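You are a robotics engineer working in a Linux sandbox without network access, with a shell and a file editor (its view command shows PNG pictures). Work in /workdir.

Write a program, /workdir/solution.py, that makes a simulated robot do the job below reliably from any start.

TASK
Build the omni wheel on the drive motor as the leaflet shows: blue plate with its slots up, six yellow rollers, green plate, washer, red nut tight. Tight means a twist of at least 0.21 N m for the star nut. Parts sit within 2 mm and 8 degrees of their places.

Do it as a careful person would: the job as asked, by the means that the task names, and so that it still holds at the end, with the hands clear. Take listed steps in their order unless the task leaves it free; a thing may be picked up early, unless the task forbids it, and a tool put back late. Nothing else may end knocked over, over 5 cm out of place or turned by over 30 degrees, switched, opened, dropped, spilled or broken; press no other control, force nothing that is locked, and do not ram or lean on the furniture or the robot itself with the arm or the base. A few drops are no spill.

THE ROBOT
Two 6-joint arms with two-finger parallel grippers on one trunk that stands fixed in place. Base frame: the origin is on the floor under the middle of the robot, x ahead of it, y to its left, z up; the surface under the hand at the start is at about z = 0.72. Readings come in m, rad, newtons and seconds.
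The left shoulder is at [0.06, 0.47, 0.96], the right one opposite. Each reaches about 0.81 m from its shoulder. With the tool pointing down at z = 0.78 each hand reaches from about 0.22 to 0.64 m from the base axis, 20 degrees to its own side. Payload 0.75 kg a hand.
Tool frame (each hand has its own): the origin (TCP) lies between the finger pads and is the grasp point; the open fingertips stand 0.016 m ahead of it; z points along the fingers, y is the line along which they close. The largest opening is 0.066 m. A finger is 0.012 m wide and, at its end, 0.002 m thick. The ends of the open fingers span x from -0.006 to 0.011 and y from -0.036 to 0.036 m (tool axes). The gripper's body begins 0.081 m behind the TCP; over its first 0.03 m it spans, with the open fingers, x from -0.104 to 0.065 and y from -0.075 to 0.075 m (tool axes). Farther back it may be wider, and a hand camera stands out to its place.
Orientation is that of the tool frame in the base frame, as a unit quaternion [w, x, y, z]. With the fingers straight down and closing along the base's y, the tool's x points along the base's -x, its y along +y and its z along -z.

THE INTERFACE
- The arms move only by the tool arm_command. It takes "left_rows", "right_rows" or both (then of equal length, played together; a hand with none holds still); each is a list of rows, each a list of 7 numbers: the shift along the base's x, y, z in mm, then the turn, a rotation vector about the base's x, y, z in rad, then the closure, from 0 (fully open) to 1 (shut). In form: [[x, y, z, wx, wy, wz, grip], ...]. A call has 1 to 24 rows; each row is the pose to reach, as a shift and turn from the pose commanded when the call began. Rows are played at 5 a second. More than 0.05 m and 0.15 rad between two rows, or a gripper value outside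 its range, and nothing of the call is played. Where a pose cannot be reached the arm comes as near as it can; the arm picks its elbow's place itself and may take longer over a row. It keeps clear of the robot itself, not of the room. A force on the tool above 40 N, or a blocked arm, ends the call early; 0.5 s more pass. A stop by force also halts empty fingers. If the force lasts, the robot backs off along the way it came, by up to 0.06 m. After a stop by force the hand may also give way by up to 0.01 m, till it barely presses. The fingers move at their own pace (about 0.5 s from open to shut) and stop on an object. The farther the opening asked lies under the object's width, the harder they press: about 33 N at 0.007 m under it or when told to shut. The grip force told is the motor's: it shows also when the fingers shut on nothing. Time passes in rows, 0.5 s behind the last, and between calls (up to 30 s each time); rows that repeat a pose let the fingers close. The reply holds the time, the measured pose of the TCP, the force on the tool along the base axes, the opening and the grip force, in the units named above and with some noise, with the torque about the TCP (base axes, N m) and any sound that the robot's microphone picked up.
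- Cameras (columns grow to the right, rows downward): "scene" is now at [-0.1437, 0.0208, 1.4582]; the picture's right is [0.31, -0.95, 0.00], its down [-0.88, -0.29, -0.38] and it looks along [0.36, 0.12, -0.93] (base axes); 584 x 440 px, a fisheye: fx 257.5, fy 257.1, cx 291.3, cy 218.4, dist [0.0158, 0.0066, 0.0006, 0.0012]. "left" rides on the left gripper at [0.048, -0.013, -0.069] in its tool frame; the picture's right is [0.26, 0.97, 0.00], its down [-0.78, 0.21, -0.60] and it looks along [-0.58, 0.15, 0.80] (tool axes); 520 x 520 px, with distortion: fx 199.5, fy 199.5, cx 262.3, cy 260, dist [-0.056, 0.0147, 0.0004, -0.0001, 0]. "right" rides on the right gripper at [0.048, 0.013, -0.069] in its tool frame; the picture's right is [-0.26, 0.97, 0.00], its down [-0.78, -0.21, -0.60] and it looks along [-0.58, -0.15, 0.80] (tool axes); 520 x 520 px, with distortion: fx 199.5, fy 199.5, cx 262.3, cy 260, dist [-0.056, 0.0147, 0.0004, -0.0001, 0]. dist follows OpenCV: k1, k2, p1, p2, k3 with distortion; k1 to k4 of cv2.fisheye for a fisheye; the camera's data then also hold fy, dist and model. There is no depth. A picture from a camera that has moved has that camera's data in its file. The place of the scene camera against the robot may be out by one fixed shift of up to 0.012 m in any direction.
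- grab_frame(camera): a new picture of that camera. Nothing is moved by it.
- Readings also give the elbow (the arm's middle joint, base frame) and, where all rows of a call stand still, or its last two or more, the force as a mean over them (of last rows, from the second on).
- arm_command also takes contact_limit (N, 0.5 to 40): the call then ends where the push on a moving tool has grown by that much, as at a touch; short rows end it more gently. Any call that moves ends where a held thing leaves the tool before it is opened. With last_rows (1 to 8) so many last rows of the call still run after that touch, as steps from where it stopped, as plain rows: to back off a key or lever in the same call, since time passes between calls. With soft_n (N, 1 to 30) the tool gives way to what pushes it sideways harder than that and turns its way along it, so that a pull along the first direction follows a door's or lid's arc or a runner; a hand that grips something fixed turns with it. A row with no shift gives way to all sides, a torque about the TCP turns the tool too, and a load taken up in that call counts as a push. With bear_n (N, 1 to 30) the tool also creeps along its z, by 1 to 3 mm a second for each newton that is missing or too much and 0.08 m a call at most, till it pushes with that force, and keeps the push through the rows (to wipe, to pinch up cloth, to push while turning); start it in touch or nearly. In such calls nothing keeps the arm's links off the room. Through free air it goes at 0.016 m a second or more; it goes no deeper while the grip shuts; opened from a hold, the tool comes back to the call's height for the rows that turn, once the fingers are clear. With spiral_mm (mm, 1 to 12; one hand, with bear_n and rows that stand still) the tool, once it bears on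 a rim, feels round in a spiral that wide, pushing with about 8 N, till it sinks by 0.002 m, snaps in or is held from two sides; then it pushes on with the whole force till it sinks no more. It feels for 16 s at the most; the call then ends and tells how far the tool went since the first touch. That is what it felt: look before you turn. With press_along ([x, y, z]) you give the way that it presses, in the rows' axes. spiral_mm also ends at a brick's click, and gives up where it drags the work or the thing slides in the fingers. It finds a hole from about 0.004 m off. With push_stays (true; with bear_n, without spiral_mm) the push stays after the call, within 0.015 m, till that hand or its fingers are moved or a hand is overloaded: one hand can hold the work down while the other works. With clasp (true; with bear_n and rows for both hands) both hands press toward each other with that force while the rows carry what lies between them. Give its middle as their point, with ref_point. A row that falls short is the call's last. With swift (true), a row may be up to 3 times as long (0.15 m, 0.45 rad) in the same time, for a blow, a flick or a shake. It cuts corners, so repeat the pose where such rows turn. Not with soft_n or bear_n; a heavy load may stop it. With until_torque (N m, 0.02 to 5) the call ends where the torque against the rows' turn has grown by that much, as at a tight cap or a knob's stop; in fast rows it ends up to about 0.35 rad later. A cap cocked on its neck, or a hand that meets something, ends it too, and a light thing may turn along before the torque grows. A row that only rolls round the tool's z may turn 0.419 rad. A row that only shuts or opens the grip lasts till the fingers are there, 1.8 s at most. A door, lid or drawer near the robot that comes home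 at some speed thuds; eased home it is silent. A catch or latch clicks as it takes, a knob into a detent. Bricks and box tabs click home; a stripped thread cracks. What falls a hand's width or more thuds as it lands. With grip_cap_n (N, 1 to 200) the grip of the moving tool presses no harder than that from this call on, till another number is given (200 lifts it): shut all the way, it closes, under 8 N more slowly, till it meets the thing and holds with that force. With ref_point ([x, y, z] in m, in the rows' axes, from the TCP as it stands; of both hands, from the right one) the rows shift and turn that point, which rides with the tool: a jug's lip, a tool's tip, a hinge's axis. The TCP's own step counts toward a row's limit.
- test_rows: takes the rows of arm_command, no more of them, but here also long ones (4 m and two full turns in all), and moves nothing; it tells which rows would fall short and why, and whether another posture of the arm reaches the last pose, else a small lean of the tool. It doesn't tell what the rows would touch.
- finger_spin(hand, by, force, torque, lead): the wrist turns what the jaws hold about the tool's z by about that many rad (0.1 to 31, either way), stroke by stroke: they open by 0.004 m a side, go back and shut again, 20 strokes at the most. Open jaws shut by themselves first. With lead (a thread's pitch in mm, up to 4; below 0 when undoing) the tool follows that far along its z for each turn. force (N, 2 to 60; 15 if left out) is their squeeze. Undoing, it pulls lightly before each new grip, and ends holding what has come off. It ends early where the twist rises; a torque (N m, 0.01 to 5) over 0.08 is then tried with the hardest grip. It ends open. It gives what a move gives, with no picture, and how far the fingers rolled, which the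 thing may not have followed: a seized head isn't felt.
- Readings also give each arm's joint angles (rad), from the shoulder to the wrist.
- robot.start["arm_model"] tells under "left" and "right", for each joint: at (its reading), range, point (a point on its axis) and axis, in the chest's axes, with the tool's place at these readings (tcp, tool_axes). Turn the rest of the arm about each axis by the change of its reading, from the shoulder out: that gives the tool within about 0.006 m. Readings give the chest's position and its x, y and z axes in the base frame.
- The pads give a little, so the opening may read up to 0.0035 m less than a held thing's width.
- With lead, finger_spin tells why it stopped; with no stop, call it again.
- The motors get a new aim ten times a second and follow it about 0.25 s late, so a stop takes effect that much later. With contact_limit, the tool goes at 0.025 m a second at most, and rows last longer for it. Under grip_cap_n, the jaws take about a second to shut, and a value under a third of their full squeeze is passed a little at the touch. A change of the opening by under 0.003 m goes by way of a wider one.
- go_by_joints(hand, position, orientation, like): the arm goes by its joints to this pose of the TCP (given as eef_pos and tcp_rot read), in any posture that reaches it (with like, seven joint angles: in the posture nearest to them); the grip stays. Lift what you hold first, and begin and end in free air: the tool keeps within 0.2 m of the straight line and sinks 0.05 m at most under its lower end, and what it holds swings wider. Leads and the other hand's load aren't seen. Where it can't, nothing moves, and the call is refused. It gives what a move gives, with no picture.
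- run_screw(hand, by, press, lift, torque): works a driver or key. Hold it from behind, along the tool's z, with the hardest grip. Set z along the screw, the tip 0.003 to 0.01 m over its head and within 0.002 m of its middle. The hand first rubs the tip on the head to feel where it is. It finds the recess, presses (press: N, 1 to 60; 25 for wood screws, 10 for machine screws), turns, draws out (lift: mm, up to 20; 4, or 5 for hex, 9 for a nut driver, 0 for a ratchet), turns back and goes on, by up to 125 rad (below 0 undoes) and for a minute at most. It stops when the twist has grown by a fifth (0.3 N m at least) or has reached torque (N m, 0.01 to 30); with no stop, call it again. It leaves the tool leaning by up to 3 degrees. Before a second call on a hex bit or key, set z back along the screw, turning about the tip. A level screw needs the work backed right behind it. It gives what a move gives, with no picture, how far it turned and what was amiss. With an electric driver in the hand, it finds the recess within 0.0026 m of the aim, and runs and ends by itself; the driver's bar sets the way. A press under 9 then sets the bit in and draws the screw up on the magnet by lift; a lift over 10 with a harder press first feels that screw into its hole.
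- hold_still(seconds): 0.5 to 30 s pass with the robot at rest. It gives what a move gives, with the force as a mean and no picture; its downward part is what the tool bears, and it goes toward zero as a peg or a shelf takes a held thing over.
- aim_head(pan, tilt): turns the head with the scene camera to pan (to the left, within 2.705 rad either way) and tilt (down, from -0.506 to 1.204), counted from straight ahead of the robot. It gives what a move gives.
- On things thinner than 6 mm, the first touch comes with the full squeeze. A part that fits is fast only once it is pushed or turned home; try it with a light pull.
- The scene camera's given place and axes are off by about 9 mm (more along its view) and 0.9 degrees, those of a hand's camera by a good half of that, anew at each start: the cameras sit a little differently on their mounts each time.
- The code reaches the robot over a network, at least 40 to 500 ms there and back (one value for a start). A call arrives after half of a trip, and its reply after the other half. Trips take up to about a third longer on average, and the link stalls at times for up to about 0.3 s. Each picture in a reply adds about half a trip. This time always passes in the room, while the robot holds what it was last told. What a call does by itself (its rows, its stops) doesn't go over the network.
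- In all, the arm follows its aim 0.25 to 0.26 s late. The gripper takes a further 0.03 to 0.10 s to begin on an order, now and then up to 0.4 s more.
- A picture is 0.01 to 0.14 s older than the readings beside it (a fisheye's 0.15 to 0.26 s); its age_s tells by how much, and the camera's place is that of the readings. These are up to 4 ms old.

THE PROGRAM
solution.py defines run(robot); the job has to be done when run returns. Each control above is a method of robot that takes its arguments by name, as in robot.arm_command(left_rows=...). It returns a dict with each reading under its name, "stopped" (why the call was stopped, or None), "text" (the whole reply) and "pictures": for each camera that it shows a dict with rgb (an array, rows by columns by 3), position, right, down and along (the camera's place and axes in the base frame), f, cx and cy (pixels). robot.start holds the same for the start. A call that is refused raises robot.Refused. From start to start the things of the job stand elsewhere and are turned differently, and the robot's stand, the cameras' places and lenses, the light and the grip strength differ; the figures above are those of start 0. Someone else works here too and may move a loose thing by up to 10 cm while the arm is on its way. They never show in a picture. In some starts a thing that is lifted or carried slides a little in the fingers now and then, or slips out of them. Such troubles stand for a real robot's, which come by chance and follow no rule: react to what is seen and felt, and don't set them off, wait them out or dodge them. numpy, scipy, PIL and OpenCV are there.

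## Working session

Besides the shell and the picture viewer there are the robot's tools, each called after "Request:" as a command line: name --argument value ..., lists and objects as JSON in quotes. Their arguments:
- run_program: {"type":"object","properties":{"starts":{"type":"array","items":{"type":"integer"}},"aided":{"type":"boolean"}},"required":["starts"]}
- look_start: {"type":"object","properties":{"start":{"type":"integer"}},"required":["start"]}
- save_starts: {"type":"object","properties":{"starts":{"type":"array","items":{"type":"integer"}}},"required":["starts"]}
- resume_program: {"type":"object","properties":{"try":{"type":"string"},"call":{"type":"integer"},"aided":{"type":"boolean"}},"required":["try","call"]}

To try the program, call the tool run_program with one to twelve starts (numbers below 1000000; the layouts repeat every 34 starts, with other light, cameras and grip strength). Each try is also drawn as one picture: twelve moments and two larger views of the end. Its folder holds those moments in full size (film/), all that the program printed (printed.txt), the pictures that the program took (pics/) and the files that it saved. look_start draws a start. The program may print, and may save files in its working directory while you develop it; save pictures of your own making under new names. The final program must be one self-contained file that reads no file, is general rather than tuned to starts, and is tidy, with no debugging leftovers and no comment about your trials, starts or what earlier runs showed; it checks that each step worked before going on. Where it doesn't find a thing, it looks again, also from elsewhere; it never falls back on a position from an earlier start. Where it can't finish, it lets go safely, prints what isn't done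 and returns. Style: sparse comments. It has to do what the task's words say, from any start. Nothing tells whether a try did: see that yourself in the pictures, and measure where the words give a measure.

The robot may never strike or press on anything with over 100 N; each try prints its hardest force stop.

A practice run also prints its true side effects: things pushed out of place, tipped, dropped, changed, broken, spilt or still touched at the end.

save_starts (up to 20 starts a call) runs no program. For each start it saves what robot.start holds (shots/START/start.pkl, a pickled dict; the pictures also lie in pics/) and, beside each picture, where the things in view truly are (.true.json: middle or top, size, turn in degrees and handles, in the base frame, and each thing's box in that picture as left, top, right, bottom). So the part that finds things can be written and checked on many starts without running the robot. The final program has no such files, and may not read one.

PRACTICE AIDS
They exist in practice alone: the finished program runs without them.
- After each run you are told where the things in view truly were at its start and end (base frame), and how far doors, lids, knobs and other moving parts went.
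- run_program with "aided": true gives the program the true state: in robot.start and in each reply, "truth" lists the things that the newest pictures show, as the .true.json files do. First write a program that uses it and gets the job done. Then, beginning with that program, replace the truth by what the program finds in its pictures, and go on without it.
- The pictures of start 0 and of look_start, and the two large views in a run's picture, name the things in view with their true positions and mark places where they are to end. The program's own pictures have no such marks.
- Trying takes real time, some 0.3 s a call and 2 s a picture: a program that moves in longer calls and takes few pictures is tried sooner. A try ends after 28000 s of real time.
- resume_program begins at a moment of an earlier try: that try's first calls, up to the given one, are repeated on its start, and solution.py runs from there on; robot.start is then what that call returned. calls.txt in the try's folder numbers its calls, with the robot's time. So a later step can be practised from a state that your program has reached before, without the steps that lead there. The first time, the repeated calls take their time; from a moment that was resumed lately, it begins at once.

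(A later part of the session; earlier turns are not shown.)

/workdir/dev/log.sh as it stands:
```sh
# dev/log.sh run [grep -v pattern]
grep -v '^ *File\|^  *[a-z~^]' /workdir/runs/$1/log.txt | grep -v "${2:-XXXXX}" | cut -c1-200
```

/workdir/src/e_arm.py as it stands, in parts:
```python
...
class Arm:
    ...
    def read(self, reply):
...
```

Request:
run_program --starts '[2,8,9,11,14,16,17,19,24,26,27,32]' --aided true

```text
start 2: the program ran to its end; ended at 2007 s after 1347 calls; force stops 0; side effects: none; picture: runs/021_start2/film.png
truly, at the start (base frame, m): slotted plate middle [0.347, -0.093, 0.742], turned -73.0 degrees; wheel roller middle [0.364, 0.006, 0.73], turned -43.0 degrees; wheel roller middle [0.3, 0.033, 0.73], turned 82.0 degrees; wheel roller middle [0.295, 0.124, 0.73], turned -109.0 degrees; wheel roller middle [0.359, 0.087, 0.73], turned 155.0 degrees; wheel roller middle [0.557, -0.065, 0.73], turned 2.0 degrees; cover plate middle [0.478, -0.158, 0.728], turned -73.0 degrees; thick washer middle [0.356, -0.177, 0.741], turned -83.0 degrees; star nut middle [0.608, -0.035, 0.732], turned -98.0 degrees; plate holder middle [0.35, -0.123, 0.731], turned -83.0 degrees; roller holder middle [0.355, 0.25, 0.726], turned -90.0 degrees; wheel leaflet middle [0.541, 0.355, 0.853], turned -90.0 degrees
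truly, at the end (base frame, m): slotted plate middle [0.45, 0.065, 0.805], turned -151.0 degrees; wheel roller middle [0.479, 0.082, 0.807], turned 120.0 degrees; wheel roller middle [0.421, 0.082, 0.807], turned 59.0 degrees; wheel roller middle [0.45, 0.031, 0.807], turned 180.0 degrees; wheel roller middle [0.45, 0.099, 0.807], turned 0.0 degrees; wheel roller middle [0.42, 0.048, 0.807], turned 120.0 degrees; cover plate middle [0.45, 0.065, 0.818], turned -90.0 degrees; thick washer middle [0.45, 0.064, 0.828], turned 9.0 degrees; star nut middle [0.45, 0.065, 0.843], turned -116.0 degrees; wheel leaflet middle [0.541, 0.355, 0.853], turned -90.0 degrees; roller holder middle [0.355, 0.25, 0.726], turned -90.0 degrees; plate holder middle [0.352, -0.125, 0.731], turned -82.0 degrees
tight True
real 3435 sim 2007 calls 1347 troubles 3

start 8: the program ran to its end; ended at 1230 s after 630 calls; force stops 0; side effects: none; picture: runs/021_start8/film.png
truly, at the start (base frame, m): slotted plate middle [0.414, -0.247, 0.742], turned -86.0 degrees; wheel roller middle [0.426, 0.153, 0.739], turned -115.0 degrees; wheel roller middle [0.485, -0.126, 0.738], turned 65.0 degrees; wheel roller middle [0.367, 0.226, 0.73], turned -48.0 degrees; wheel roller middle [0.378, -0.074, 0.73], turned 128.0 degrees; wheel roller middle [0.376, -0.003, 0.73], turned -158.0 degrees; cover plate middle [0.633, -0.206, 0.728], turned 2.0 degrees; thick washer middle [0.404, -0.331, 0.741], turned -96.0 degrees; star nut middle [0.513, -0.288, 0.732], turned 89.0 degrees; plate holder middle [0.41, -0.277, 0.731], turned -96.0 degrees; roller holder middle [0.4, 0.108, 0.726], turned -95.0 degrees; wheel leaflet middle [0.59, 0.219, 0.853], turned -90.0 degrees
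truly, at the end (base frame, m): wheel roller middle [0.528, -0.105, 0.807], turned 55.0 degrees; cover plate middle [0.5, -0.085, 0.818], turned -35.0 degrees; star nut middle [0.5, -0.085, 0.843], turned 48.0 degrees; plate holder middle [0.41, -0.277, 0.731], turned -96.0 degrees; folded orange t-shirt middle [0.25, 0.813, 0.772], turned -90.0 degrees; folded orange t-shirt middle [0.25, 0.808, 0.751], turned -89.0 degrees; folded orange t-shirt middle [0.25, 0.813, 0.73], turned -91.0 degrees; wheel leaflet middle [0.59, 0.219, 0.853], turned -90.0 degrees
tight True
real 2078 sim 1230 calls 630 troubles 0

start 9: the program ran to its end; ended at 647 s after 329 calls; force stops 0; side effects: none; picture: runs/021_start9/film.png
truly, at the start (base frame, m): slotted plate middle [0.433, 0.01, 0.742], turned -76.0 degrees; wheel roller middle [0.277, 0.455, 0.73], turned 71.0 degrees; wheel roller middle [0.349, -0.031, 0.73], turned 81.0 degrees; wheel roller middle [0.397, 0.507, 0.73], turned -25.0 degrees; wheel roller middle [0.29, 0.174, 0.73], turned 99.0 degrees; wheel roller middle [0.362, 0.166, 0.73], turned -169.0 degrees; wheel roller middle [0.544, 0.16, 0.73], turned 56.0 degrees; cover plate middle [0.554, -0.115, 0.728], turned 85.0 degrees; thick washer middle [0.439, -0.074, 0.741], turned -86.0 degrees; star nut middle [0.325, 0.1, 0.732], turned 18.0 degrees; plate holder middle [0.435, -0.02, 0.731], turned -86.0 degrees; roller holder middle [0.355, 0.35, 0.726], turned -90.0 degrees
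truly, at the end (base frame, m): slotted plate middle [0.45, 0.165, 0.805], turned 30.0 degrees; wheel roller middle [0.48, 0.182, 0.807], turned -61.0 degrees; wheel roller middle [0.421, 0.182, 0.807], turned 60.0 degrees; wheel roller middle [0.45, 0.199, 0.807], turned 180.0 degrees; wheel roller middle [0.421, 0.148, 0.807], turned -61.0 degrees; wheel roller middle [0.45, 0.131, 0.807], turned -1.0 degrees; wheel roller middle [0.544, 0.16, 0.73], turned 56.0 degrees; cover plate middle [0.554, -0.115, 0.728], turned 85.0 degrees; thick washer middle [0.439, -0.073, 0.741], turned -86.0 degrees; star nut middle [0.325, 0.1, 0.732], turned 18.0 degrees; plate holder middle [0.434, -0.018, 0.731], turned -86.0 degrees; roller holder middle [0.355, 0.35, 0.726], turned -90.0 degrees; wheel leaflet middle [0.539, 0.446, 0.853], turned -92.0 degrees
<run_path>._Stop: cap
real 1153 sim 647 calls 329 troubles 9

start 11: the program ran to its end; ended at 1374 s after 698 calls; force stops 0; side effects: none; picture: runs/021_start11/film.png
truly, at the start (base frame, m): slotted plate middle [0.372, -0.16, 0.742], turned -81.0 degrees; wheel roller middle [0.538, -0.1, 0.73], turned 24.0 degrees; wheel roller middle [0.371, -0.085, 0.731], turned 120.0 degrees; wheel roller middle [0.4, 0.093, 0.73], turned 33.0 degrees; wheel roller middle [0.34, 0.352, 0.73], turned -81.0 degrees; wheel roller middle [0.599, -0.047, 0.73], turned -60.0 degrees; wheel roller middle [0.313, 0.018, 0.731], turned 3.0 degrees; cover plate middle [0.542, -0.242, 0.728], turned 171.0 degrees; thick washer middle [0.37, -0.245, 0.741], turned -91.0 degrees; star nut middle [0.299, -0.043, 0.732], turned -118.0 degrees; roller holder middle [0.315, 0.17, 0.726], turned -89.0 degrees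; plate holder middle [0.371, -0.19, 0.731], turned -91.0 degrees; wheel leaflet middle [0.539, 0.253, 0.853], turned -92.0 degrees
truly, at the end (base frame, m): slotted plate middle [0.45, -0.035, 0.805], turned -151.0 degrees; wheel roller middle [0.479, -0.019, 0.807], turned -61.0 degrees; wheel roller middle [0.42, -0.051, 0.807], turned 119.0 degrees; wheel roller middle [0.479, -0.052, 0.807], turned -121.0 degrees; wheel roller middle [0.451, -0.001, 0.807], turned 179.0 degrees; wheel roller middle [0.421, -0.017, 0.807], turned 59.0 degrees; cover plate middle [0.45, -0.035, 0.818], turned 149.0 degrees; thick washer middle [0.45, -0.035, 0.828], turned 66.0 degrees; star nut middle [0.45, -0.035, 0.843], turned 120.0 degrees; wheel leaflet middle [0.539, 0.253, 0.853], turned -92.0 degrees; plate holder middle [0.372, -0.189, 0.731], turned -92.0 degrees; roller holder middle [0.315, 0.17, 0.726], turned -89.0 degrees
tight True
real 2262 sim 1374 calls 698 troubles 3

start 14: the program ran to its end; ended at 1587 s after 960 calls; force stops 0; side effects: none; picture: runs/021_start14/film.png
truly, at the start (base frame, m): slotted plate middle [0.375, -0.17, 0.742], turned -77.0 degrees; wheel roller middle [0.415, -0.001, 0.741], turned 7.0 degrees; wheel roller middle [0.559, -0.079, 0.73], turned 31.0 degrees; wheel roller middle [0.33, 0.032, 0.73], turned 110.0 degrees; wheel roller middle [0.287, -0.04, 0.73], turned 113.0 degrees; wheel roller middle [0.29, 0.206, 0.73], turned 12.0 degrees; wheel roller middle [0.282, -0.193, 0.73], turned 145.0 degrees; cover plate middle [0.392, -0.358, 0.728], turned 135.0 degrees; thick washer middle [0.38, -0.255, 0.741], turned -87.0 degrees; star nut middle [0.507, -0.276, 0.732], turned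 -74.0 degrees; roller holder middle [0.355, 0.15, 0.726], turned -90.0 degrees; wheel leaflet middle [0.529, 0.244, 0.853], turned -90.0 degrees; plate holder middle [0.377, -0.2, 0.731], turned -87.0 degrees
truly, at the end (base frame, m): slotted plate middle [0.45, -0.035, 0.805], turned -151.0 degrees; wheel roller middle [0.42, -0.052, 0.807], turned -61.0 degrees; wheel roller middle [0.479, -0.019, 0.807], turned 119.0 degrees; wheel roller middle [0.42, -0.017, 0.807], turned -121.0 degrees; wheel roller middle [0.45, -0.069, 0.807], turned -1.0 degrees; wheel roller middle [0.479, -0.053, 0.807], turned -121.0 degrees; wheel roller middle [0.45, -0.001, 0.807], turned -1.0 degrees; cover plate middle [0.45, -0.035, 0.818], turned 29.0 degrees; thick washer middle [0.45, -0.034, 0.828], turned 64.0 degrees; star nut middle [0.45, -0.035, 0.843], turned -121.0 degrees; wheel leaflet middle [0.529, 0.244, 0.853], turned -90.0 degrees; plate holder middle [0.376, -0.2, 0.731], turned -86.0 degrees; roller holder middle [0.355, 0.15, 0.726], turned -90.0 degrees
tight True
real 2654 sim 1587 calls 960 troubles 2

start 16: the program ran to its end; ended at 168 s after 32 calls; force stops 0; side effects: none; picture: runs/021_start16/film.png
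truly, at the start (base frame, m): slotted plate middle [0.414, -0.284, 0.742], turned -93.0 degrees; wheel roller middle [0.523, -0.181, 0.738], turned 31.0 degrees; wheel roller middle [0.401, -0.082, 0.73], turned -116.0 degrees; wheel roller middle [0.329, 0.115, 0.73], turned -102.0 degrees; wheel roller middle [0.395, -0.134, 0.73], turned 23.0 degrees; wheel roller middle [0.604, -0.105, 0.73], turned -73.0 degrees; wheel roller middle [0.435, 0.199, 0.73], turned 54.0 degrees; cover plate middle [0.636, -0.21, 0.728], turned -92.0 degrees; thick washer middle [0.394, -0.367, 0.741], turned -103.0 degrees; star nut middle [0.523, -0.304, 0.732], turned 154.0 degrees; roller holder middle [0.405, 0.05, 0.726], turned -90.0 degrees; wheel leaflet middle [0.591, 0.155, 0.853], turned -90.0 degrees; plate holder middle [0.407, -0.314, 0.731], turned -103.0 degrees
truly, at the end (base frame, m): slotted plate middle [0.414, -0.284, 0.742], turned -93.0 degrees; wheel roller middle [0.523, -0.181, 0.738], turned 31.0 degrees; wheel roller middle [0.401, -0.082, 0.73], turned -116.0 degrees; wheel roller middle [0.395, -0.134, 0.73], turned 23.0 degrees; wheel roller middle [0.604, -0.105, 0.73], turned -73.0 degrees; cover plate middle [0.636, -0.21, 0.728], turned -92.0 degrees; star nut middle [0.523, -0.304, 0.732], turned 154.0 degrees; roller holder middle [0.405, 0.05, 0.726], turned -90.0 degrees; plate holder middle [0.407, -0.314, 0.731], turned -103.0 degrees; wheel leaflet middle [0.591, 0.155, 0.853], turned -90.0 degrees; folded orange t-shirt middle [0.249, 0.763, 0.772], turned -90.0 degrees; folded orange t-shirt middle [0.25, 0.758, 0.751], turned -89.0 degrees; folded orange t-shirt middle [0.25, 0.764, 0.73], turned -91.0 degrees
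<run_path>._Stop: cap
real 538 sim 168 calls 32 troubles 9

start 17: the program ran to its end; ended at 1150 s after 658 calls; force stops 0; side effects: none; picture: runs/021_start17/film.png
truly, at the start (base frame, m): slotted plate middle [0.358, -0.279, 0.742], turned -64.0 degrees; wheel roller middle [0.35, 0.112, 0.733], turned -89.0 degrees; wheel roller middle [0.349, -0.178, 0.73], turned -177.0 degrees; wheel roller middle [0.541, -0.247, 0.73], turned 74.0 degrees; wheel roller middle [0.369, 0.157, 0.73], turned -164.0 degrees; cover plate middle [0.57, -0.362, 0.728], turned 106.0 degrees; thick washer middle [0.382, -0.36, 0.741], turned -74.0 degrees; star nut middle [0.481, -0.465, 0.732], turned 125.0 degrees; roller holder middle [0.339, 0.022, 0.726], turned -101.0 degrees; wheel leaflet middle [0.535, 0.166, 0.853], turned -89.0 degrees; plate holder middle [0.367, -0.308, 0.731], turned -74.0 degrees
truly, at the end (base frame, m): slotted plate middle [0.45, -0.135, 0.805], turned 90.0 degrees; wheel roller middle [0.449, -0.101, 0.807], turned -180.0 degrees; wheel roller middle [0.479, -0.152, 0.807], turned 60.0 degrees; wheel roller middle [0.42, -0.152, 0.807], turned 120.0 degrees; wheel roller middle [0.45, -0.169, 0.807], turned 0.0 degrees; wheel roller middle [0.479, -0.118, 0.807], turned -60.0 degrees; wheel roller middle [0.42, -0.118, 0.807], turned 61.0 degrees; cover plate middle [0.45, -0.135, 0.818], turned -150.0 degrees; thick washer middle [0.451, -0.135, 0.828], turned 127.0 degrees; star nut middle [0.45, -0.135, 0.843], turned 31.0 degrees; plate holder middle [0.367, -0.307, 0.731], turned -74.0 degrees; folded orange t-shirt middle [0.2, 0.763, 0.772], turned -90.0 degrees; folded orange t-shirt middle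 [0.2, 0.758, 0.751], turned -89.0 degrees; folded orange t-shirt middle [0.2, 0.763, 0.73], turned -91.0 degrees; wheel leaflet middle [0.535, 0.166, 0.853], turned -89.0 degrees
tight True
real 2000 sim 1150 calls 658 troubles 2

start 19: the program ran to its end; ended at 1113 s after 708 calls; force stops 0; side effects: none; picture: runs/021_start19/film.png
truly, at the start (base frame, m): slotted plate middle [0.503, -0.211, 0.742], turned -88.0 degrees; wheel roller middle [0.591, -0.098, 0.739], turned 169.0 degrees; wheel roller middle [0.372, 0.096, 0.73], turned -154.0 degrees; wheel roller middle [0.451, -0.023, 0.73], turned 9.0 degrees; wheel roller middle [0.392, -0.007, 0.73], turned 104.0 degrees; wheel roller middle [0.494, 0.304, 0.73], turned -85.0 degrees; wheel roller middle [0.424, -0.01, 0.73], turned -171.0 degrees; cover plate middle [0.639, -0.195, 0.728], turned -123.0 degrees; thick washer middle [0.491, -0.295, 0.741], turned -98.0 degrees; star nut middle [0.677, -0.33, 0.732], turned 162.0 degrees; plate holder middle [0.499, -0.24, 0.731], turned -98.0 degrees; roller holder middle [0.453, 0.12, 0.726], turned -89.0 degrees; wheel leaflet middle [0.631, 0.194, 0.853], turned -93.0 degrees
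truly, at the end (base frame, m): slotted plate middle [0.55, -0.085, 0.805], turned -90.0 degrees; wheel roller middle [0.39, 0.253, 0.73], turned -90.0 degrees; cover plate middle [0.639, -0.195, 0.728], turned -123.0 degrees; star nut middle [0.677, -0.33, 0.732], turned 162.0 degrees; roller holder middle [0.453, 0.12, 0.726], turned -89.0 degrees; wheel leaflet middle [0.631, 0.194, 0.853], turned -93.0 degrees; plate holder middle [0.499, -0.24, 0.731], turned -98.0 degrees
<run_path>.Hopeless: the roller has to be gripped anew
real 1829 sim 1113 calls 708 troubles 0

start 24: the program ran to its end; ended at 1746 s after 951 calls; force stops 0; side effects: none; picture: runs/021_start24/film.png
truly, at the start (base frame, m): slotted plate middle [0.444, -0.048, 0.742], turned -92.0 degrees; wheel roller middle [0.361, 0.416, 0.73], turned -40.0 degrees; wheel roller middle [0.378, 0.062, 0.73], turned -121.0 degrees; wheel roller middle [0.336, -0.038, 0.73], turned -166.0 degrees; wheel roller middle [0.41, 0.135, 0.73], turned 143.0 degrees; wheel roller middle [0.444, 0.37, 0.73], turned 168.0 degrees; wheel roller middle [0.34, -0.178, 0.73], turned 103.0 degrees; cover plate middle [0.597, -0.118, 0.728], turned 179.0 degrees; thick washer middle [0.427, -0.131, 0.741], turned -102.0 degrees; star nut middle [0.605, -0.225, 0.732], turned 49.0 degrees; roller holder middle [0.405, 0.25, 0.726], turned -90.0 degrees; plate holder middle [0.438, -0.078, 0.731], turned -102.0 degrees; wheel leaflet middle [0.585, 0.343, 0.853], turned -90.0 degrees
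truly, at the end (base frame, m): slotted plate middle [0.5, 0.065, 0.805], turned -29.0 degrees; wheel roller middle [0.501, 0.031, 0.807], turned -179.0 degrees; wheel roller middle [0.529, 0.083, 0.807], turned -59.0 degrees; wheel roller middle [0.499, 0.099, 0.807], turned -179.0 degrees; wheel roller middle [0.53, 0.049, 0.807], turned 61.0 degrees; wheel roller middle [0.471, 0.081, 0.807], turned -118.0 degrees; wheel roller middle [0.471, 0.047, 0.807], turned -58.0 degrees; cover plate middle [0.5, 0.065, 0.818], turned -149.0 degrees; thick washer middle [0.5, 0.065, 0.828], turned -42.0 degrees; star nut middle [0.5, 0.065, 0.843], turned 72.0 degrees; roller holder middle [0.405, 0.25, 0.726], turned -90.0 degrees; wheel leaflet middle [0.585, 0.343, 0.853], turned -90.0 degrees
tight True
real 2979 sim 1746 calls 951 troubles 4

start 26: the program ran to its end; ended at 438 s after 219 calls; force stops 0; side effects: none; picture: runs/021_start26/film.png
truly, at the start (base frame, m): slotted plate middle [0.368, -0.021, 0.742], turned -58.0 degrees; wheel roller middle [0.349, 0.497, 0.73], turned 14.0 degrees; wheel roller middle [0.367, 0.167, 0.73], turned 118.0 degrees; wheel roller middle [0.289, 0.283, 0.73], turned -147.0 degrees; wheel roller middle [0.287, 0.195, 0.73], turned 75.0 degrees; wheel roller middle [0.36, 0.24, 0.731], turned -18.0 degrees; wheel roller middle [0.548, 0.18, 0.73], turned -129.0 degrees; cover plate middle [0.544, 0.049, 0.728], turned -143.0 degrees; thick washer middle [0.4, -0.1, 0.741], turned -68.0 degrees; star nut middle [0.339, 0.221, 0.732], turned 0.0 degrees; plate holder middle [0.379, -0.048, 0.731], turned -68.0 degrees; roller holder middle [0.355, 0.35, 0.726], turned -90.0 degrees; wheel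 leaflet middle [0.524, 0.459, 0.853], turned -88.0 degrees
truly, at the end (base frame, m): slotted plate middle [0.45, 0.165, 0.805], turned 31.0 degrees; wheel roller middle [0.479, 0.182, 0.807], turned -61.0 degrees; wheel roller middle [0.45, 0.199, 0.807], turned -179.0 degrees; wheel roller middle [0.42, 0.182, 0.807], turned -119.0 degrees; wheel roller middle [0.421, 0.148, 0.807], turned -60.0 degrees; wheel roller middle [0.45, 0.131, 0.807], turned 1.0 degrees; wheel roller middle [0.548, 0.18, 0.73], turned -129.0 degrees; cover plate middle [0.544, 0.049, 0.728], turned -143.0 degrees; thick washer middle [0.399, -0.099, 0.741], turned -68.0 degrees; star nut middle [0.338, 0.22, 0.732], turned 1.0 degrees; roller holder middle [0.355, 0.35, 0.726], turned -90.0 degrees; wheel leaflet middle [0.524, 0.459, 0.853], turned -88.0 degrees; plate holder middle [0.379, -0.048, 0.731], turned -68.0 degrees
<run_path>._Stop: cap
real 923 sim 438 calls 219 troubles 9

start 27: the program ran to its end; ended at 1202 s after 657 calls; force stops 0; side effects: none; picture: runs/021_start27/film.png
truly, at the start (base frame, m): slotted plate middle [0.381, -0.156, 0.742], turned -84.0 degrees; wheel roller middle [0.392, 0.33, 0.73], turned -9.0 degrees; wheel roller middle [0.324, 0.177, 0.73], turned -45.0 degrees; wheel roller middle [0.459, -0.019, 0.738], turned -91.0 degrees; wheel roller middle [0.477, 0.248, 0.731], turned 148.0 degrees; wheel roller middle [0.408, -0.009, 0.73], turned -49.0 degrees; wheel roller middle [0.376, 0.266, 0.731], turned -150.0 degrees; cover plate middle [0.526, -0.186, 0.728], turned -10.0 degrees; thick washer middle [0.375, -0.241, 0.741], turned -94.0 degrees; star nut middle [0.621, -0.133, 0.732], turned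 143.0 degrees; roller holder middle [0.405, 0.15, 0.726], turned -90.0 degrees; wheel leaflet middle [0.591, 0.255, 0.853], turned -90.0 degrees; plate holder middle [0.379, -0.186, 0.731], turned -94.0 degrees
truly, at the end (base frame, m): slotted plate middle [0.5, -0.035, 0.805], turned -151.0 degrees; wheel roller middle [0.471, -0.018, 0.807], turned -121.0 degrees; wheel roller middle [0.5, -0.002, 0.807], turned 179.0 degrees; wheel roller middle [0.47, -0.052, 0.807], turned 119.0 degrees; wheel roller middle [0.529, -0.019, 0.807], turned 119.0 degrees; wheel roller middle [0.499, -0.069, 0.807], turned 178.0 degrees; wheel roller middle [0.529, -0.053, 0.807], turned 58.0 degrees; cover plate middle [0.5, -0.035, 0.818], turned -31.0 degrees; thick washer middle [0.5, -0.034, 0.828], turned 9.0 degrees; star nut middle [0.5, -0.035, 0.843], turned 147.0 degrees; plate holder middle [0.38, -0.181, 0.731], turned -94.0 degrees; wheel leaflet middle [0.591, 0.255, 0.853], turned -90.0 degrees; roller holder middle [0.405, 0.15, 0.726], turned -90.0 degrees
tight True
real 2101 sim 1202 calls 657 troubles 8

start 32: the program ran to its end; ended at 1126 s after 687 calls; force stops 0; side effects: none; picture: runs/021_start32/film.png
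truly, at the start (base frame, m): slotted plate middle [0.465, -0.226, 0.742], turned -67.0 degrees; wheel roller middle [0.333, -0.079, 0.73], turned -102.0 degrees; wheel roller middle [0.35, -0.132, 0.73], turned -38.0 degrees; wheel roller middle [0.337, 0.251, 0.731], turned -164.0 degrees; wheel roller middle [0.295, 0.23, 0.73], turned -57.0 degrees; wheel roller middle [0.357, 0.281, 0.73], turned -67.0 degrees; wheel roller middle [0.283, 0.028, 0.73], turned 79.0 degrees; cover plate middle [0.489, -0.416, 0.728], turned -140.0 degrees; thick washer middle [0.484, -0.308, 0.741], turned -77.0 degrees; star nut middle [0.591, -0.371, 0.732], turned -157.0 degrees; plate holder middle [0.472, -0.255, 0.731], turned -77.0 degrees; roller holder middle [0.373, 0.107, 0.726], turned -94.0 degrees; wheel leaflet middle [0.54, 0.204, 0.853], turned -92.0 degrees
truly, at the end (base frame, m): slotted plate middle [0.45, -0.085, 0.805], turned -150.0 degrees; wheel roller middle [0.45, -0.051, 0.807], turned 180.0 degrees; wheel roller middle [0.42, -0.102, 0.807], turned -61.0 degrees; wheel roller middle [0.42, -0.068, 0.807], turned 60.0 degrees; wheel roller middle [0.479, -0.102, 0.807], turned 60.0 degrees; wheel roller middle [0.45, -0.119, 0.807], turned 179.0 degrees; wheel roller middle [0.48, -0.068, 0.807], turned 120.0 degrees; cover plate middle [0.45, -0.085, 0.818], turned -150.0 degrees; thick washer middle [0.45, -0.085, 0.828], turned -93.0 degrees; star nut middle [0.45, -0.085, 0.843], turned -151.0 degrees; plate holder middle [0.471, -0.256, 0.731], turned -76.0 degrees; folded orange t-shirt middle [0.2, 0.813, 0.772], turned -90.0 degrees; folded orange t-shirt middle [0.2, 0.808, 0.751], turned -89.0 degrees; wheel leaflet middle [0.54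, 0.204, 0.853], turned -92.0 degrees; folded orange t-shirt middle [0.2, 0.813, 0.73], turned -91.0 degrees
tight True
real 1988 sim 1126 calls 687 troubles 0
```

```bash
cd /workdir; for s in 9 16 26; do echo == $s; sh dev/log.sh 021_start$s "fit#\|follow\|slide\|checkpoint\|seen\|gate\|landed\| held \[\|closed\|down \|sits" | cut -c1-170 | awk '/shadow|trouble|choose|aside|stopover/' | tail -14; done
```

```text
== 9
 247   492 trouble the grip on the roller failed
 249   495 choose [[1000.0, 1000.0], [7.8, 8.4]]
 292   556 choose [[1000.0]]
 292   556 trouble the roller is out of reach
 310   596 choose [[1000.0]]
 310   596 trouble the roller is out of reach
 313   606 choose [[1000.0]]
 313   606 trouble the roller is out of reach
 321   624 choose [[13.9]]
 324   634 trouble the roller can't be gripped that way
 325   637 choose [[1000.0]]
 325   637 trouble the roller is out of reach
 329   647 choose [[1000.0]]
 329   647 trouble the roller is out of reach
== 16
  30   151 shadow roller@[515.5, -180.6, 736.8] yaw 30.4 tilt 0.0 | err [-7.5, 0.4, -1.2] yaw -0.6 tilt 0 2.4 2.6
  30   151 shadow roller@[598.8, -104.4, 726.7] yaw -75.6 tilt 0.1 | err [-5.2, 0.6, -3.3] yaw -2.6 tilt 0 40.2 inf
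  30   151 plan right roller@[598.8, -104.4, 726.7] yaw -75.6 tilt 0.1 | err [-5.2, 0.6, -3.3] yaw -2.6 tilt 0 8 aside
  30   151 trouble there is no clear way
  31   159 shadow green plate@[628.4, -210.2, 726.7] yaw 27.9 tilt 0.7 | err [-7.6, -0.2, -1.3] yaw -0.1 tilt 0 2.9 2.9
  31   159 shadow roller@[515.5, -180.6, 736.8] yaw 30.4 tilt 0.0 | err [-7.5, 0.4, -1.2] yaw -0.6 tilt 0 2.4 2.6
  31   159 shadow roller@[598.8, -104.4, 726.7] yaw -75.6 tilt 0.1 | err [-5.2, 0.6, -3.3] yaw -2.6 tilt 0 44.7 inf
  31   159 plan right roller@[598.8, -104.4, 726.7] yaw -75.6 tilt 0.1 | err [-5.2, 0.6, -3.3] yaw -2.6 tilt 0 8 aside
  31   159 trouble there is no clear way
  32   168 shadow green plate@[628.4, -210.2, 726.7] yaw 27.9 tilt 0.7 | err [-7.6, -0.2, -1.3] yaw -0.1 tilt 0 2.9 2.9
  32   168 shadow roller@[515.5, -180.6, 736.8] yaw 30.4 tilt 0.0 | err [-7.5, 0.4, -1.2] yaw -0.6 tilt 0 2.4 2.6
  32   168 shadow roller@[598.8, -104.4, 726.7] yaw -75.6 tilt 0.1 | err [-5.2, 0.6, -3.3] yaw -2.6 tilt 0 49.2 inf
  32   168 plan right roller@[598.8, -104.4, 726.7] yaw -75.6 tilt 0.1 | err [-5.2, 0.6, -3.3] yaw -2.6 tilt 0 8 aside
  32   168 trouble there is no clear way
== 26
 210   403 choose [[1000.0]]
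 210   403 trouble the roller is out of reach
 213   409 choose [[35.4]]
 214   414 trouble there is no clear way
 215   418 choose [[39.9]]
 215   418 trouble there is no clear way
 216   423 choose [[44.4]]
 216   423 trouble there is no clear way
 217   428 choose [[48.9]]
 217   428 trouble there is no clear way
 218   433 choose [[53.4]]
 218   433 trouble there is no clear way
 219   438 choose [[57.9]]
 219   438 trouble there is no clear way
```

```bash
cd /workdir && sh dev/log.sh 021_start19 "fit#\|follow\|slide\|checkpoint\|seen\|gate\|landed\|closed\|down \|sits" | cut -c1-200 | head -50; for s in 2 11 14 17 24 27; do echo == $s; grep -E "trouble|wiggle" runs/021_start$s/log.txt | cut -c1-90 | sed 's/\([0-9]\.[0-9]\)[0-9]*/\1/' | awk '{$2=""; printf "%s; ", $0}'; echo; done
```

```text
  19    79 leads {'blue plate': 1, 'roller': 4, 'green plate': 1, 'nut': 1}
  19    79 motor motor@[553.0, -86.9, 718.4] yaw 0.4 tilt 0.1 leaflet [0.6319 0.1928] -2.4459035309431196 2
  21    96 spotted green plate@[637.6, -198.7, 727.4] yaw -2.7 tilt 0.5 | err [-1.4, -3.7, -0.6] yaw 0.3 tilt 0
  21    96 spotted nut@[677.9, -334.5, 731.2] yaw -18.7 tilt 0.2 | err [0.9, -4.5, -0.8] yaw -0.7 tilt 0
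  21    96 spotted roller@[590.7, -100.9, 737.2] yaw -7.6 tilt 0.1 | err [-0.3, -2.9, -1.8] yaw 3.4 tilt 18
  23   103 shadow green plate@[638.6, -198.4, 727.7] yaw -2.9 tilt 0.5 | err [-0.4, -3.4, -0.3] yaw 0.1 tilt 0 2.6 2.7
  23   103 shadow roller@[590.8, -100.7, 737.4] yaw -7.7 tilt 0.1 | err [-0.2, -2.7, -1.6] yaw 3.3 tilt 18 9.1 inf
  23   103 plan right roller@[590.8, -100.7, 737.4] yaw -7.7 tilt 0.1 | err [-0.2, -2.7, -1.6] yaw 3.3 tilt 18 1 aside
  36   128 held [-0.8, -0.2, 0.2, -0.4, 0.5, 0.2] roller@[590.9, -100.3, 769.4] yaw -9.7 tilt 0.4 | err [-0.1, -2.3, -1.6] yaw 1.3 tilt 16
  36   128 stopover 3.640084180201079 0 [ 0.3944 -0.4207  0.7305]
  39   140 held [-0.7, -0.2, 0.4, -0.4, 0.1, -0.2] roller@[393.8, -420.4, 766.6] yaw 90.7 tilt 0.5 | err [-0.2, -3.4, -0.4] yaw 0.7 tilt 39
  42   143 held [-0.8, -0.1, 0.5, -0.3, 0.2, -0.3] roller@[393.4, -420.9, 746.9] yaw 90.0 tilt 0.0 | err [-0.6, -2.9, -0.1] yaw 1.0 tilt 39
  50   154 shadow green plate@[638.5, -198.4, 727.6] yaw -2.9 tilt 0.5 | err [-0.5, -3.4, -0.4] yaw 0.1 tilt 0 2.6 2.7
  52   160 spotted blue plate@[502.9, -213.8, 740.3] yaw 32.3 tilt 0.6 | err [-0.1, -2.8, -1.7] yaw 0.3 tilt 0
  52   160 spotted roller@[449.3, -31.1, 732.7] yaw 6.9 tilt 0.2 | err [-1.7, -8.1, 2.7] yaw -2.1 tilt 34
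  52   160 spotted washer@[490.1, -296.9, 744.1] yaw -1.0 tilt 0.0 | err [-0.9, -1.9, 3.1] yaw -0.0 tilt 0
  52   160 choose [[3.3]]
  52   160 plan right blue plate@[503.6, -213.7, 739.8] yaw 32.2 tilt 0.6 | err [0.6, -2.7, -2.2] yaw 0.2 tilt 0 0 0
  72   192 held [-0.7, -0.1, -0.8, -0.5, 0.8, -0.3] blue plate@[502.6, -212.3, 777.4] yaw 32.7 tilt 0.6 | err [-0.4, -3.3, -1.6] yaw -0.3 tilt 0
  74   196 held [-0.7, -0.2, -0.8, -0.6, 0.7, -0.2] blue plate@[547.8, -85.7, 858.8] yaw 31.1 tilt 0.2 | err [0.8, -1.7, -1.2] yaw 0.1 tilt 1
  77   200 held [-0.8, -0.2, -0.8, -0.7, 0.7, -0.4] blue plate@[552.0, -88.4, 837.2] yaw 30.0 tilt 0.4 | err [-0.0, -2.4, -2.8] yaw 0.0 tilt 0
  89   221 spotted roller@[424.1, -13.2, 725.8] yaw 13.3 tilt 0.1 | err [0.1, -3.2, -4.2] yaw 4.3 tilt 79
  89   221 spotted roller@[391.0, -11.5, 728.2] yaw -74.1 tilt 0.1 | err [-1.0, -4.5, -1.8] yaw 1.9 tilt 0
  89   221 spotted roller@[371.3, 86.4, 733.6] yaw 30.8 tilt 0.0 | err [-0.7, -9.6, 3.6] yaw 4.8 tilt 0
  92   231 spotted roller@[497.0, 302.7, 730.1] yaw -85.3 tilt 0.0 | err [3.0, -1.3, 0.1] yaw -0.3 tilt 0
  92   231 choose [[3.6, 4.4, 5.0, 2.9, 3.3, 26.4], [5.8, 6.6, 6.6, 5.1, 5.5, 27.5], [5.6, 6.4, 5.8, 4.9, 5.4, 27.5], [4.2, 5.0, 5.7, 3.5, 3.9, 27.0], [26.2, 26.2, 4.5, 26.2, 26.2, 26.2], [26.3, 26.3,
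  92   231 plan left roller@[497.0, 302.7, 730.1] yaw -85.3 tilt 0.0 | err [3.0, -1.3, 0.1] yaw -0.3 tilt 0 0 2
 112   264 held [0.8, 0.1, 0.7, -0.0, -0.6, -0.4] roller@[494.2, 301.6, 764.8] yaw -84.3 tilt 0.1 | err [1.2, -1.4, 0.8] yaw 0.7 tilt 10
 114   269 held [1.3, 0.1, 0.3, 0.3, -1.0, -0.6] roller@[519.5, -71.5, 846.9] yaw -119.8 tilt 0.1 | err [-0.5, -2.5, -1.1] yaw -0.8 tilt 51
 117   274 held [1.4, 0.1, 0.0, 0.4, -1.2, -0.6] roller@[522.0, -70.9, 826.0] yaw -120.0 tilt 0.0 | err [0.0, -2.9, -1.0] yaw 0.0 tilt 52
 124   283 held [1.6, 0.1, -0.1, 0.4, -1.3, -0.5] roller@[521.0, -71.4, 826.8] yaw -120.6 tilt 0.6 | err [-0.0, -2.4, -1.2] yaw -0.6 tilt 51
 134   296 choose [[3.6, 4.9, 3.1, 3.3, 26.4], [6.2, 7.5, 5.7, 5.9, 27.6], [5.6, 6.9, 5.1, 5.3, 27.5], [4.2, 5.5, 3.7, 3.9, 27.0], [26.2, 26.2, 26.2, 26.2, 26.2]]
 134   296 plan right roller@[423.6, -13.6, 726.3] yaw 13.3 tilt 0.1 | err [-0.4, -3.6, -3.7] yaw 4.3 tilt 79 0 0
 153   332 held [0.4, -0.2, 0.2, -0.4, -0.1, 0.3] roller@[423.1, -14.7, 763.3] yaw 9.6 tilt 1.2 | err [-0.9, -3.7, -2.7] yaw -0.4 tilt 79
 155   337 held [0.5, -0.2, 0.1, -0.6, -0.3, -0.1] roller@[580.1, -73.2, 846.1] yaw -60.7 tilt 1.2 | err [0.1, -2.2, -1.9] yaw 0.3 tilt 64
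 158   343 held [0.5, -0.3, 0.3, -0.7, -0.3, -0.1] roller@[581.0, -71.2, 825.4] yaw -61.3 tilt 0.5 | err [1.0, -2.2, -2.6] yaw 0.7 tilt 65
 165   355 held [0.5, -0.3, 0.4, -0.8, -0.4, -0.2] roller@[580.3, -71.7, 823.9] yaw -61.3 tilt 0.3 | err [0.3, -2.7, -2.1] yaw 0.7 tilt 65
 175   370 choose [[4.7, 2.7, 3.0, 26.1], [7.2, 5.2, 5.5, 26.9], [5.3, 3.3, 3.6, 26.7], [26.5, 26.5, 26.5, 26.5]]
 175   370 plan right roller@[449.7, -27.9, 729.2] yaw 8.6 tilt 0.2 | err [-1.3, -4.9, -0.8] yaw -0.4 tilt 34 0 0
 190   404 held [0.4, -0.0, -0.8, 0.4, 0.1, -0.5] roller@[452.1, -25.6, 764.7] yaw 8.6 tilt 0.4 | err [-0.9, -3.6, -2.3] yaw 0.6 tilt 34
 192   407 held [0.6, -0.1, -1.0, 0.4, -0.2, -0.6] roller@[554.1, -56.8, 847.2] yaw -1.8 tilt 1.2 | err [0.1, -2.8, -2.8] yaw 0.2 tilt 59
 195   412 held [0.7, -0.1, -1.1, 0.4, -0.2, -0.7] roller@[548.7, -51.6, 825.5] yaw -0.9 tilt 0.5 | err [-0.3, -2.6, -1.5] yaw 0.1 tilt 58
 198   418 held [0.7, 0.1, -1.1, 0.4, -0.4, -0.9] roller@[550.6, -53.0, 824.8] yaw -1.5 tilt 0.4 | err [-0.4, -2.0, -2.2] yaw 0.5 tilt 59
 206   430 choose [[2.7, 3.0, 26.1], [3.3, 3.6, 26.6], [26.5, 26.5, 26.5]]
 206   430 plan right roller@[390.6, -11.7, 728.6] yaw -74.1 tilt 0.1 | err [-1.4, -4.7, -1.4] yaw 1.9 tilt 0 0 1
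 222   455 held [-0.9, -0.0, 1.5, 0.1, 0.2, -0.2] roller@[390.8, -11.7, 765.7] yaw -74.0 tilt 0.4 | err [-1.2, -4.7, -2.3] yaw 1.0 tilt 1
 226   469 held [-0.8, -0.2, 1.2, -0.3, -0.0, -0.3] roller@[551.3, -123.3, 845.9] yaw -0.5 tilt 0.1 | err [0.3, -2.3, -2.1] yaw 0.5 tilt 4
 229   475 held [-0.8, -0.1, 1.1, -0.3, -0.1, -0.5] roller@[549.5, -121.4, 825.1] yaw -0.5 tilt 0.5 | err [0.5, -3.4, -1.9] yaw 0.5 tilt 4
 237   488 choose [[2.7, 26.1], [26.5, 26.5]]
 237   488 plan right roller@[393.2, -421.1, 728.6] yaw 88.9 tilt 0.6 | err [0.2, -4.1, -2.4] yaw -0.1 tilt 36 0 0
== 2
192  wiggle 1.7; 193  wiggled -2.0; 226  trouble the roller has to be gripped anew; 261  trouble the roller is out of reach; 380  wiggle 16.4; 381  wiggled 16.5; 382  wiggle 16.4; 383  wiggled 16.3; 384  trouble the washer doesn't go down; 394  wiggle 16.2; 395  wiggled 16.2; 396  wiggle 16.0; 397  wiggled 16.3; 398  trouble the washer doesn't go down; 
== 11
76  wiggle 21.9; 77  wiggled 15.7; 92  trouble the roller is no longer where it was; 110  trouble the grip on the roller failed; 228  wiggle 4.2; 229  wiggled -0.0; 292  trouble the roller has to be gripped anew; 352  wiggle 3.6; 353  wiggled 0.3; 387  wiggle 16.5; 388  wiggled 10.2; 411  trouble the arm is held up; 424  wiggle 4.8; 425  wiggled 2.0; 
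== 14
83  wiggle 22.7; 84  wiggled 15.1; 262  wiggle 3.5; 263  wiggled 0.9; 292  trouble the roller has to be gripped anew; 308  trouble out of reach; 422  wiggle 6.2; 423  wiggled 0.7; 925  trouble the nut can't be made out; 
== 17
79  trouble stopped in row 16 (right hand): the held thing left the tool; the comma; 325  trouble the roller has to be gripped anew; 436  trouble the nut is no longer where it was; 
== 24
129  trouble the grip on the roller failed; 191  trouble the grip on the roller failed; 228  trouble the roller doesn't sit right; 232  trouble the roller is no longer where it was; 276  trouble the roller has to be gripped anew; 
== 27
52  wiggle 22.2; 53  wiggled 15.9; 79  trouble out of reach; 114  trouble the arm is held up; 121  trouble the arm is held up; 131  trouble the arm is held up; 155  trouble the roller has to be gripped anew; 193  trouble the arm is held up; 341  trouble the green plate is no longer where it was; 372  wiggle 13.2; 373  wiggled 7.2; 375  wiggle 3.6; 376  wiggled 1.0; 410  trouble the arm is held up; 594  trouble the nut can't be made out; 
```

```bash
cd /workdir && sh dev/log.sh 021_start19 "fit#\|follow\|slide\|checkpoint\|seen\|gate\|landed\|closed\|down \|sits\| held " | awk '$1>237' | cut -c1-200 | head -20; python3 - <<'E'
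import re
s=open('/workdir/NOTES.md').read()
i=s.find('hard'); print(len(s))
E
cat dev/hard2.py; cat dev/plan.py
```

```text
 262   533 choose [[26.5]]
 262   533 plan left roller@[371.3, 86.5, 734.2] yaw 30.6 tilt 0.0 | err [-0.7, -9.5, 4.2] yaw 4.6 tilt 0 0 0
 279   563 stopover 1.0393105415645296 0 [0.3924 0.2513 0.7305]
 292   581 trouble the roller has to be gripped anew
 293   583 choose [[26.1]]
 293   583 plan left roller@[390.6, 250.5, 728.6] yaw 91.1 tilt 0.6 | err [0.6, -0.5, -2.4] yaw 0.1 tilt 8 0 0
 319   615 stopover 1.0570834673626326 0 [0.3923 0.2512 0.7305]
 332   634 trouble the roller has to be gripped anew
 333   636 choose [[26.1]]
 333   636 plan left roller@[390.6, 254.5, 728.7] yaw -0.1 tilt 1.5 | err [0.6, -0.5, -1.3] yaw -0.1 tilt 11 0 0
 345   650 stopover 1.0505592573314764 0 [0.3921 0.2512 0.7305]
 358   666 trouble the roller has to be gripped anew
 359   668 choose [[26.1]]
 359   668 plan left roller@[390.9, 253.5, 728.4] yaw -0.3 tilt 1.1 | err [-0.1, -0.5, -1.6] yaw -0.3 tilt 11 0 0
 371   682 stopover 1.0633351542800822 0 [0.392  0.2511 0.7305]
 384   698 trouble the roller has to be gripped anew
 385   700 choose [[26.1]]
 385   700 plan left roller@[391.2, 253.0, 728.1] yaw -1.4 tilt 0.6 | err [0.2, 0.0, -1.9] yaw 0.6 tilt 11 0 0
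 410   731 stopover 1.045837293367171 0 [0.3918 0.2511 0.7305]
 424   748 trouble the roller has to be gripped anew
4773
exec(open('/workdir/dev/plan.py').read().split("if __name__")[0])
ROLLER.grips=[ROLLER.grips[0]]+[Grip(d*DEG,a*DEG,4*np.tan(a*DEG),10.5,-3,21,28+abs(d)/10,False) for a in (0,12,23,33,42,50) for d in (0,-15,15,-30,30)]
NUT.grips=[Grip(d*DEG,a*DEG,4*np.tan(a*DEG),25,17,27.5,41,False) for a in (40,45,50,54) for d in (0,-15,15,30)]
for n in map(int,sys.argv[1:]):
    job=FakeJob.__new__(FakeJob); job.__init__(n); M=job.motor.T
    for t in job.loose:
        if (t.T-M)[0,3]<0.03 or t.kind not in (ROLLER,NUT) or abs((t.T-M)[1,3])>0.05: continue
        print(n,t.kind.name,((t.T-M)[:3,3]*1e3).round(),round(heading(t.T[:3,0])/DEG))
        rows=[]
        for a in job.arms:
            for gi,g in enumerate(t.kind.grips):
                hand=Hand(g.opening); obs=job.obstacles(t)
                for w in t.kind.twins:
                    T=t.T@w@g.T; lean=np.arccos(np.clip(-T[2,2],-1,1))
                    if lean>1.0: continue
                    q=a.true.ik(T); e=a.chain.ease(q)
                    if e<-0.02: continue
                    q2=a.true.ik(shifted(T,HOVER*UP)); e2=a.chain.ease(q2)
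                    if e2<0: continue
                    body,tips=hand.lowest(T)
                    cl=[(min(*[c.min() for c in hand.clearance(a.true,[q,q2],[o])[:2]]),k) for k,o in enumerate(obs)]
                    c,k=min(cl); nm=['wall','deck','stand','motor'][k] if k<4 else 'part'
                    rows.append((min(c*15,e,(tips-TABLE)*100+0.05,(body-TABLE-0.012)*20),f"{a.name[0]}{gi} (a{(gi-1)//5},d{(gi-1)%5}) lean {lean/DEG:.0f} ease {e:.2f}/{e2:.2f} clear {c*1e3:.1f} {nm} tips {(tips-TABLE)*1e3:.1f} body {(body-TABLE)*1e3:.0f} q {q.round(2)}"))
        for r in sorted(rows,reverse=True)[:3]: print('      ',r[1])
"""planner dry run on the true layouts: python3 dev/plan.py 0 1 2 ..."""
exec(open('/workdir/dev/lib.py').read())
import traceback
def layout(s):
    T={}
    for f in glob.glob(f'/workdir/shots/{s}/pics/*.true.json'):
        for k,v in truth(json.load(open(f))).items():
            for t in v:
                if all(np.linalg.norm(np.subtract(t['centre'],u['centre']))>0.005 for u in T.get(k,[])): T.setdefault(k,[]).append(t)
    h=T['roller holder'][0]['centre']; l=T.get('wheel leaflet',[dict(centre=[h[0]+.186,h[1]+.105],yaw=-90)])[0]
    m=np.round((np.array(l['centre'][:2])-[0.087,0.288]-[0,0.015])/0.05)*0.05+[0,0.015]
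    return T,pose([*m,TABLE]),pose([*l['centre'][:2],TABLE],rz((l['yaw']+90)*DEG))
NAMES={'slotted plate':(BLUE,4),'wheel roller':(ROLLER,0),'cover plate':(GREEN,-8),'thick washer':(WASHER,-2.5),'star nut':(NUT,-12)}
class FakeArm(Arm):
    def follow(s,path,free=True,settle=0,**o): s.q=s.sent=path[-1]
    def slide(s,goal,point,lax=0,free=True): s.q=s.angles(shifted(s.tool(),goal-apply(s.tool(),point)))
    def jaws(s,w,**o): s.opening=w or s.want
    def rest(s): pass
class FakeJob(Job):
    def __init__(s,n):
        class R: Refused=ZeroDivisionError
        R.start=pickle.load(open(f'/workdir/shots/{n}/start.pkl','rb')); Job.__init__(s,R)
        for a in s.arms: a.__class__=FakeArm; a.q=s.home(a)
        s.T,M,s.leaflet=layout(n); s.motor=Thing(MOTOR,M); s.gauge.expect(s.motor,[1]*6)
        s.gauge.track=s.gauge.measure=lambda *a:True; s.gauge.in_sight=lambda *a:1; s.gauge.level=lambda *a:1
        for arm in s.arms:
            for d,sw in ((0.15,0.0),(0.11,0.8),(0.11,-0.8)): s.look_at(arm,M[:3,3]+0.06*UP,d,sw)
        s.margin=0
        for nm,(kind,dz) in NAMES.items():
            for t in s.T.get(nm,[]):
                th=Thing(kind,pose(t['centre']+dz*MM*UP,rz(t['yaw']*DEG))); s.gauge.expect(th,[1]*6); s.loose.append(th)
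        s.first=[(t.T[:3,3],t.kind.radius) for t in s.loose]
        while len(s.lying(ROLLER))<6:
            th=Thing(ROLLER,pose(next(s.free_spots(ROLLER,s.arms[:1]))+0.0105*UP,rz(1.0))); s.gauge.expect(th,[1]*6); s.loose.append(th)
    def picture(s,arm): return None
    def check_rollers(s): pass
    def tighten(s): s.sweep(s.seats[-1].part); s.tight=True
    def search(s,seats):
        kind=seats[0].kind
        if not s.lying(kind): raise Hopeless('lost')
    def squeeze(s,arm,kind,grip): arm.opening=grip.width
def bare_table(view,room):
    step=4*MM; x,y=np.meshgrid(np.arange(*TABLE_X,step),np.arange(*TABLE_Y,step)); X=apply(room,np.dstack([x,y,0*x])); bare=np.ones(x.shape,bool)
    for nm in ('roller holder','plate holder'):
        t=job.T[nm][0]; P=apply(inv(pose(t['centre'],rz(t['yaw']*DEG))),X); bare&=(np.abs(P[...,:2])>np.array(t['size'][:2])/2+0.004).any(-1)
    for p,r in job.first: bare&=np.linalg.norm((X-p)[...,:2],axis=-1)>r
    return X.reshape(-1,3),step*ndimage.distance_transform_edt(np.pad(bare,1))[1:-1,1:-1].ravel()
def mmdeg(d): return 0
OUT=[]
def L(*a):
    if a[0]=='plan': OUT.append(f"{a[2].kind.name[0]}{a[1][0].upper()}{a[3]}"+'*'*(a[4]=='aside'))
    if a[0]=='shadow' and a[3]>6: OUT.append(f"<{a[1].kind.name[0]} {a[2]:.0f}/{a[3]:.0f}>")
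    if a[0]=='strokes': OUT.append('S%.1f %s %d %.0f %.0f'%a[1:])
    if a[0]=='stopover': OUT.append(f"[{a[1]:.0f},{a[2]}]")
    if a[0]=='choose' and np.min(a[1])>999: OUT.append(str([((t.T[:3,3]-job.motor.T[:3,3])*1e3).round().tolist()+[round(heading(t.T[:3,0])/DEG)] for t in job.loose if (t.T-job.motor.T)[0,3]>0]))
    if a[0]=='trouble' and 'anew' not in str(a[1]) and '!'+str(a[1]) not in OUT[-2:]: OUT.append('!'+str(a[1]))
if __name__=='__main__' and sys.argv[0].endswith('plan.py'):
  for n in map(int,sys.argv[1:]):
    OUT.clear(); t0=time.time(); job=FakeJob.__new__(FakeJob)
    try:
        job.__init__(n)
        job.assemble()
    except Hopeless as e: OUT.append('HOPELESS '+str(e))
    except Exception as e: OUT.append(traceback.format_exc()[-500:])
    print(n,job.motor.T[:2,3],' '.join(OUT),round(time.time()-t0),flush=True)
```

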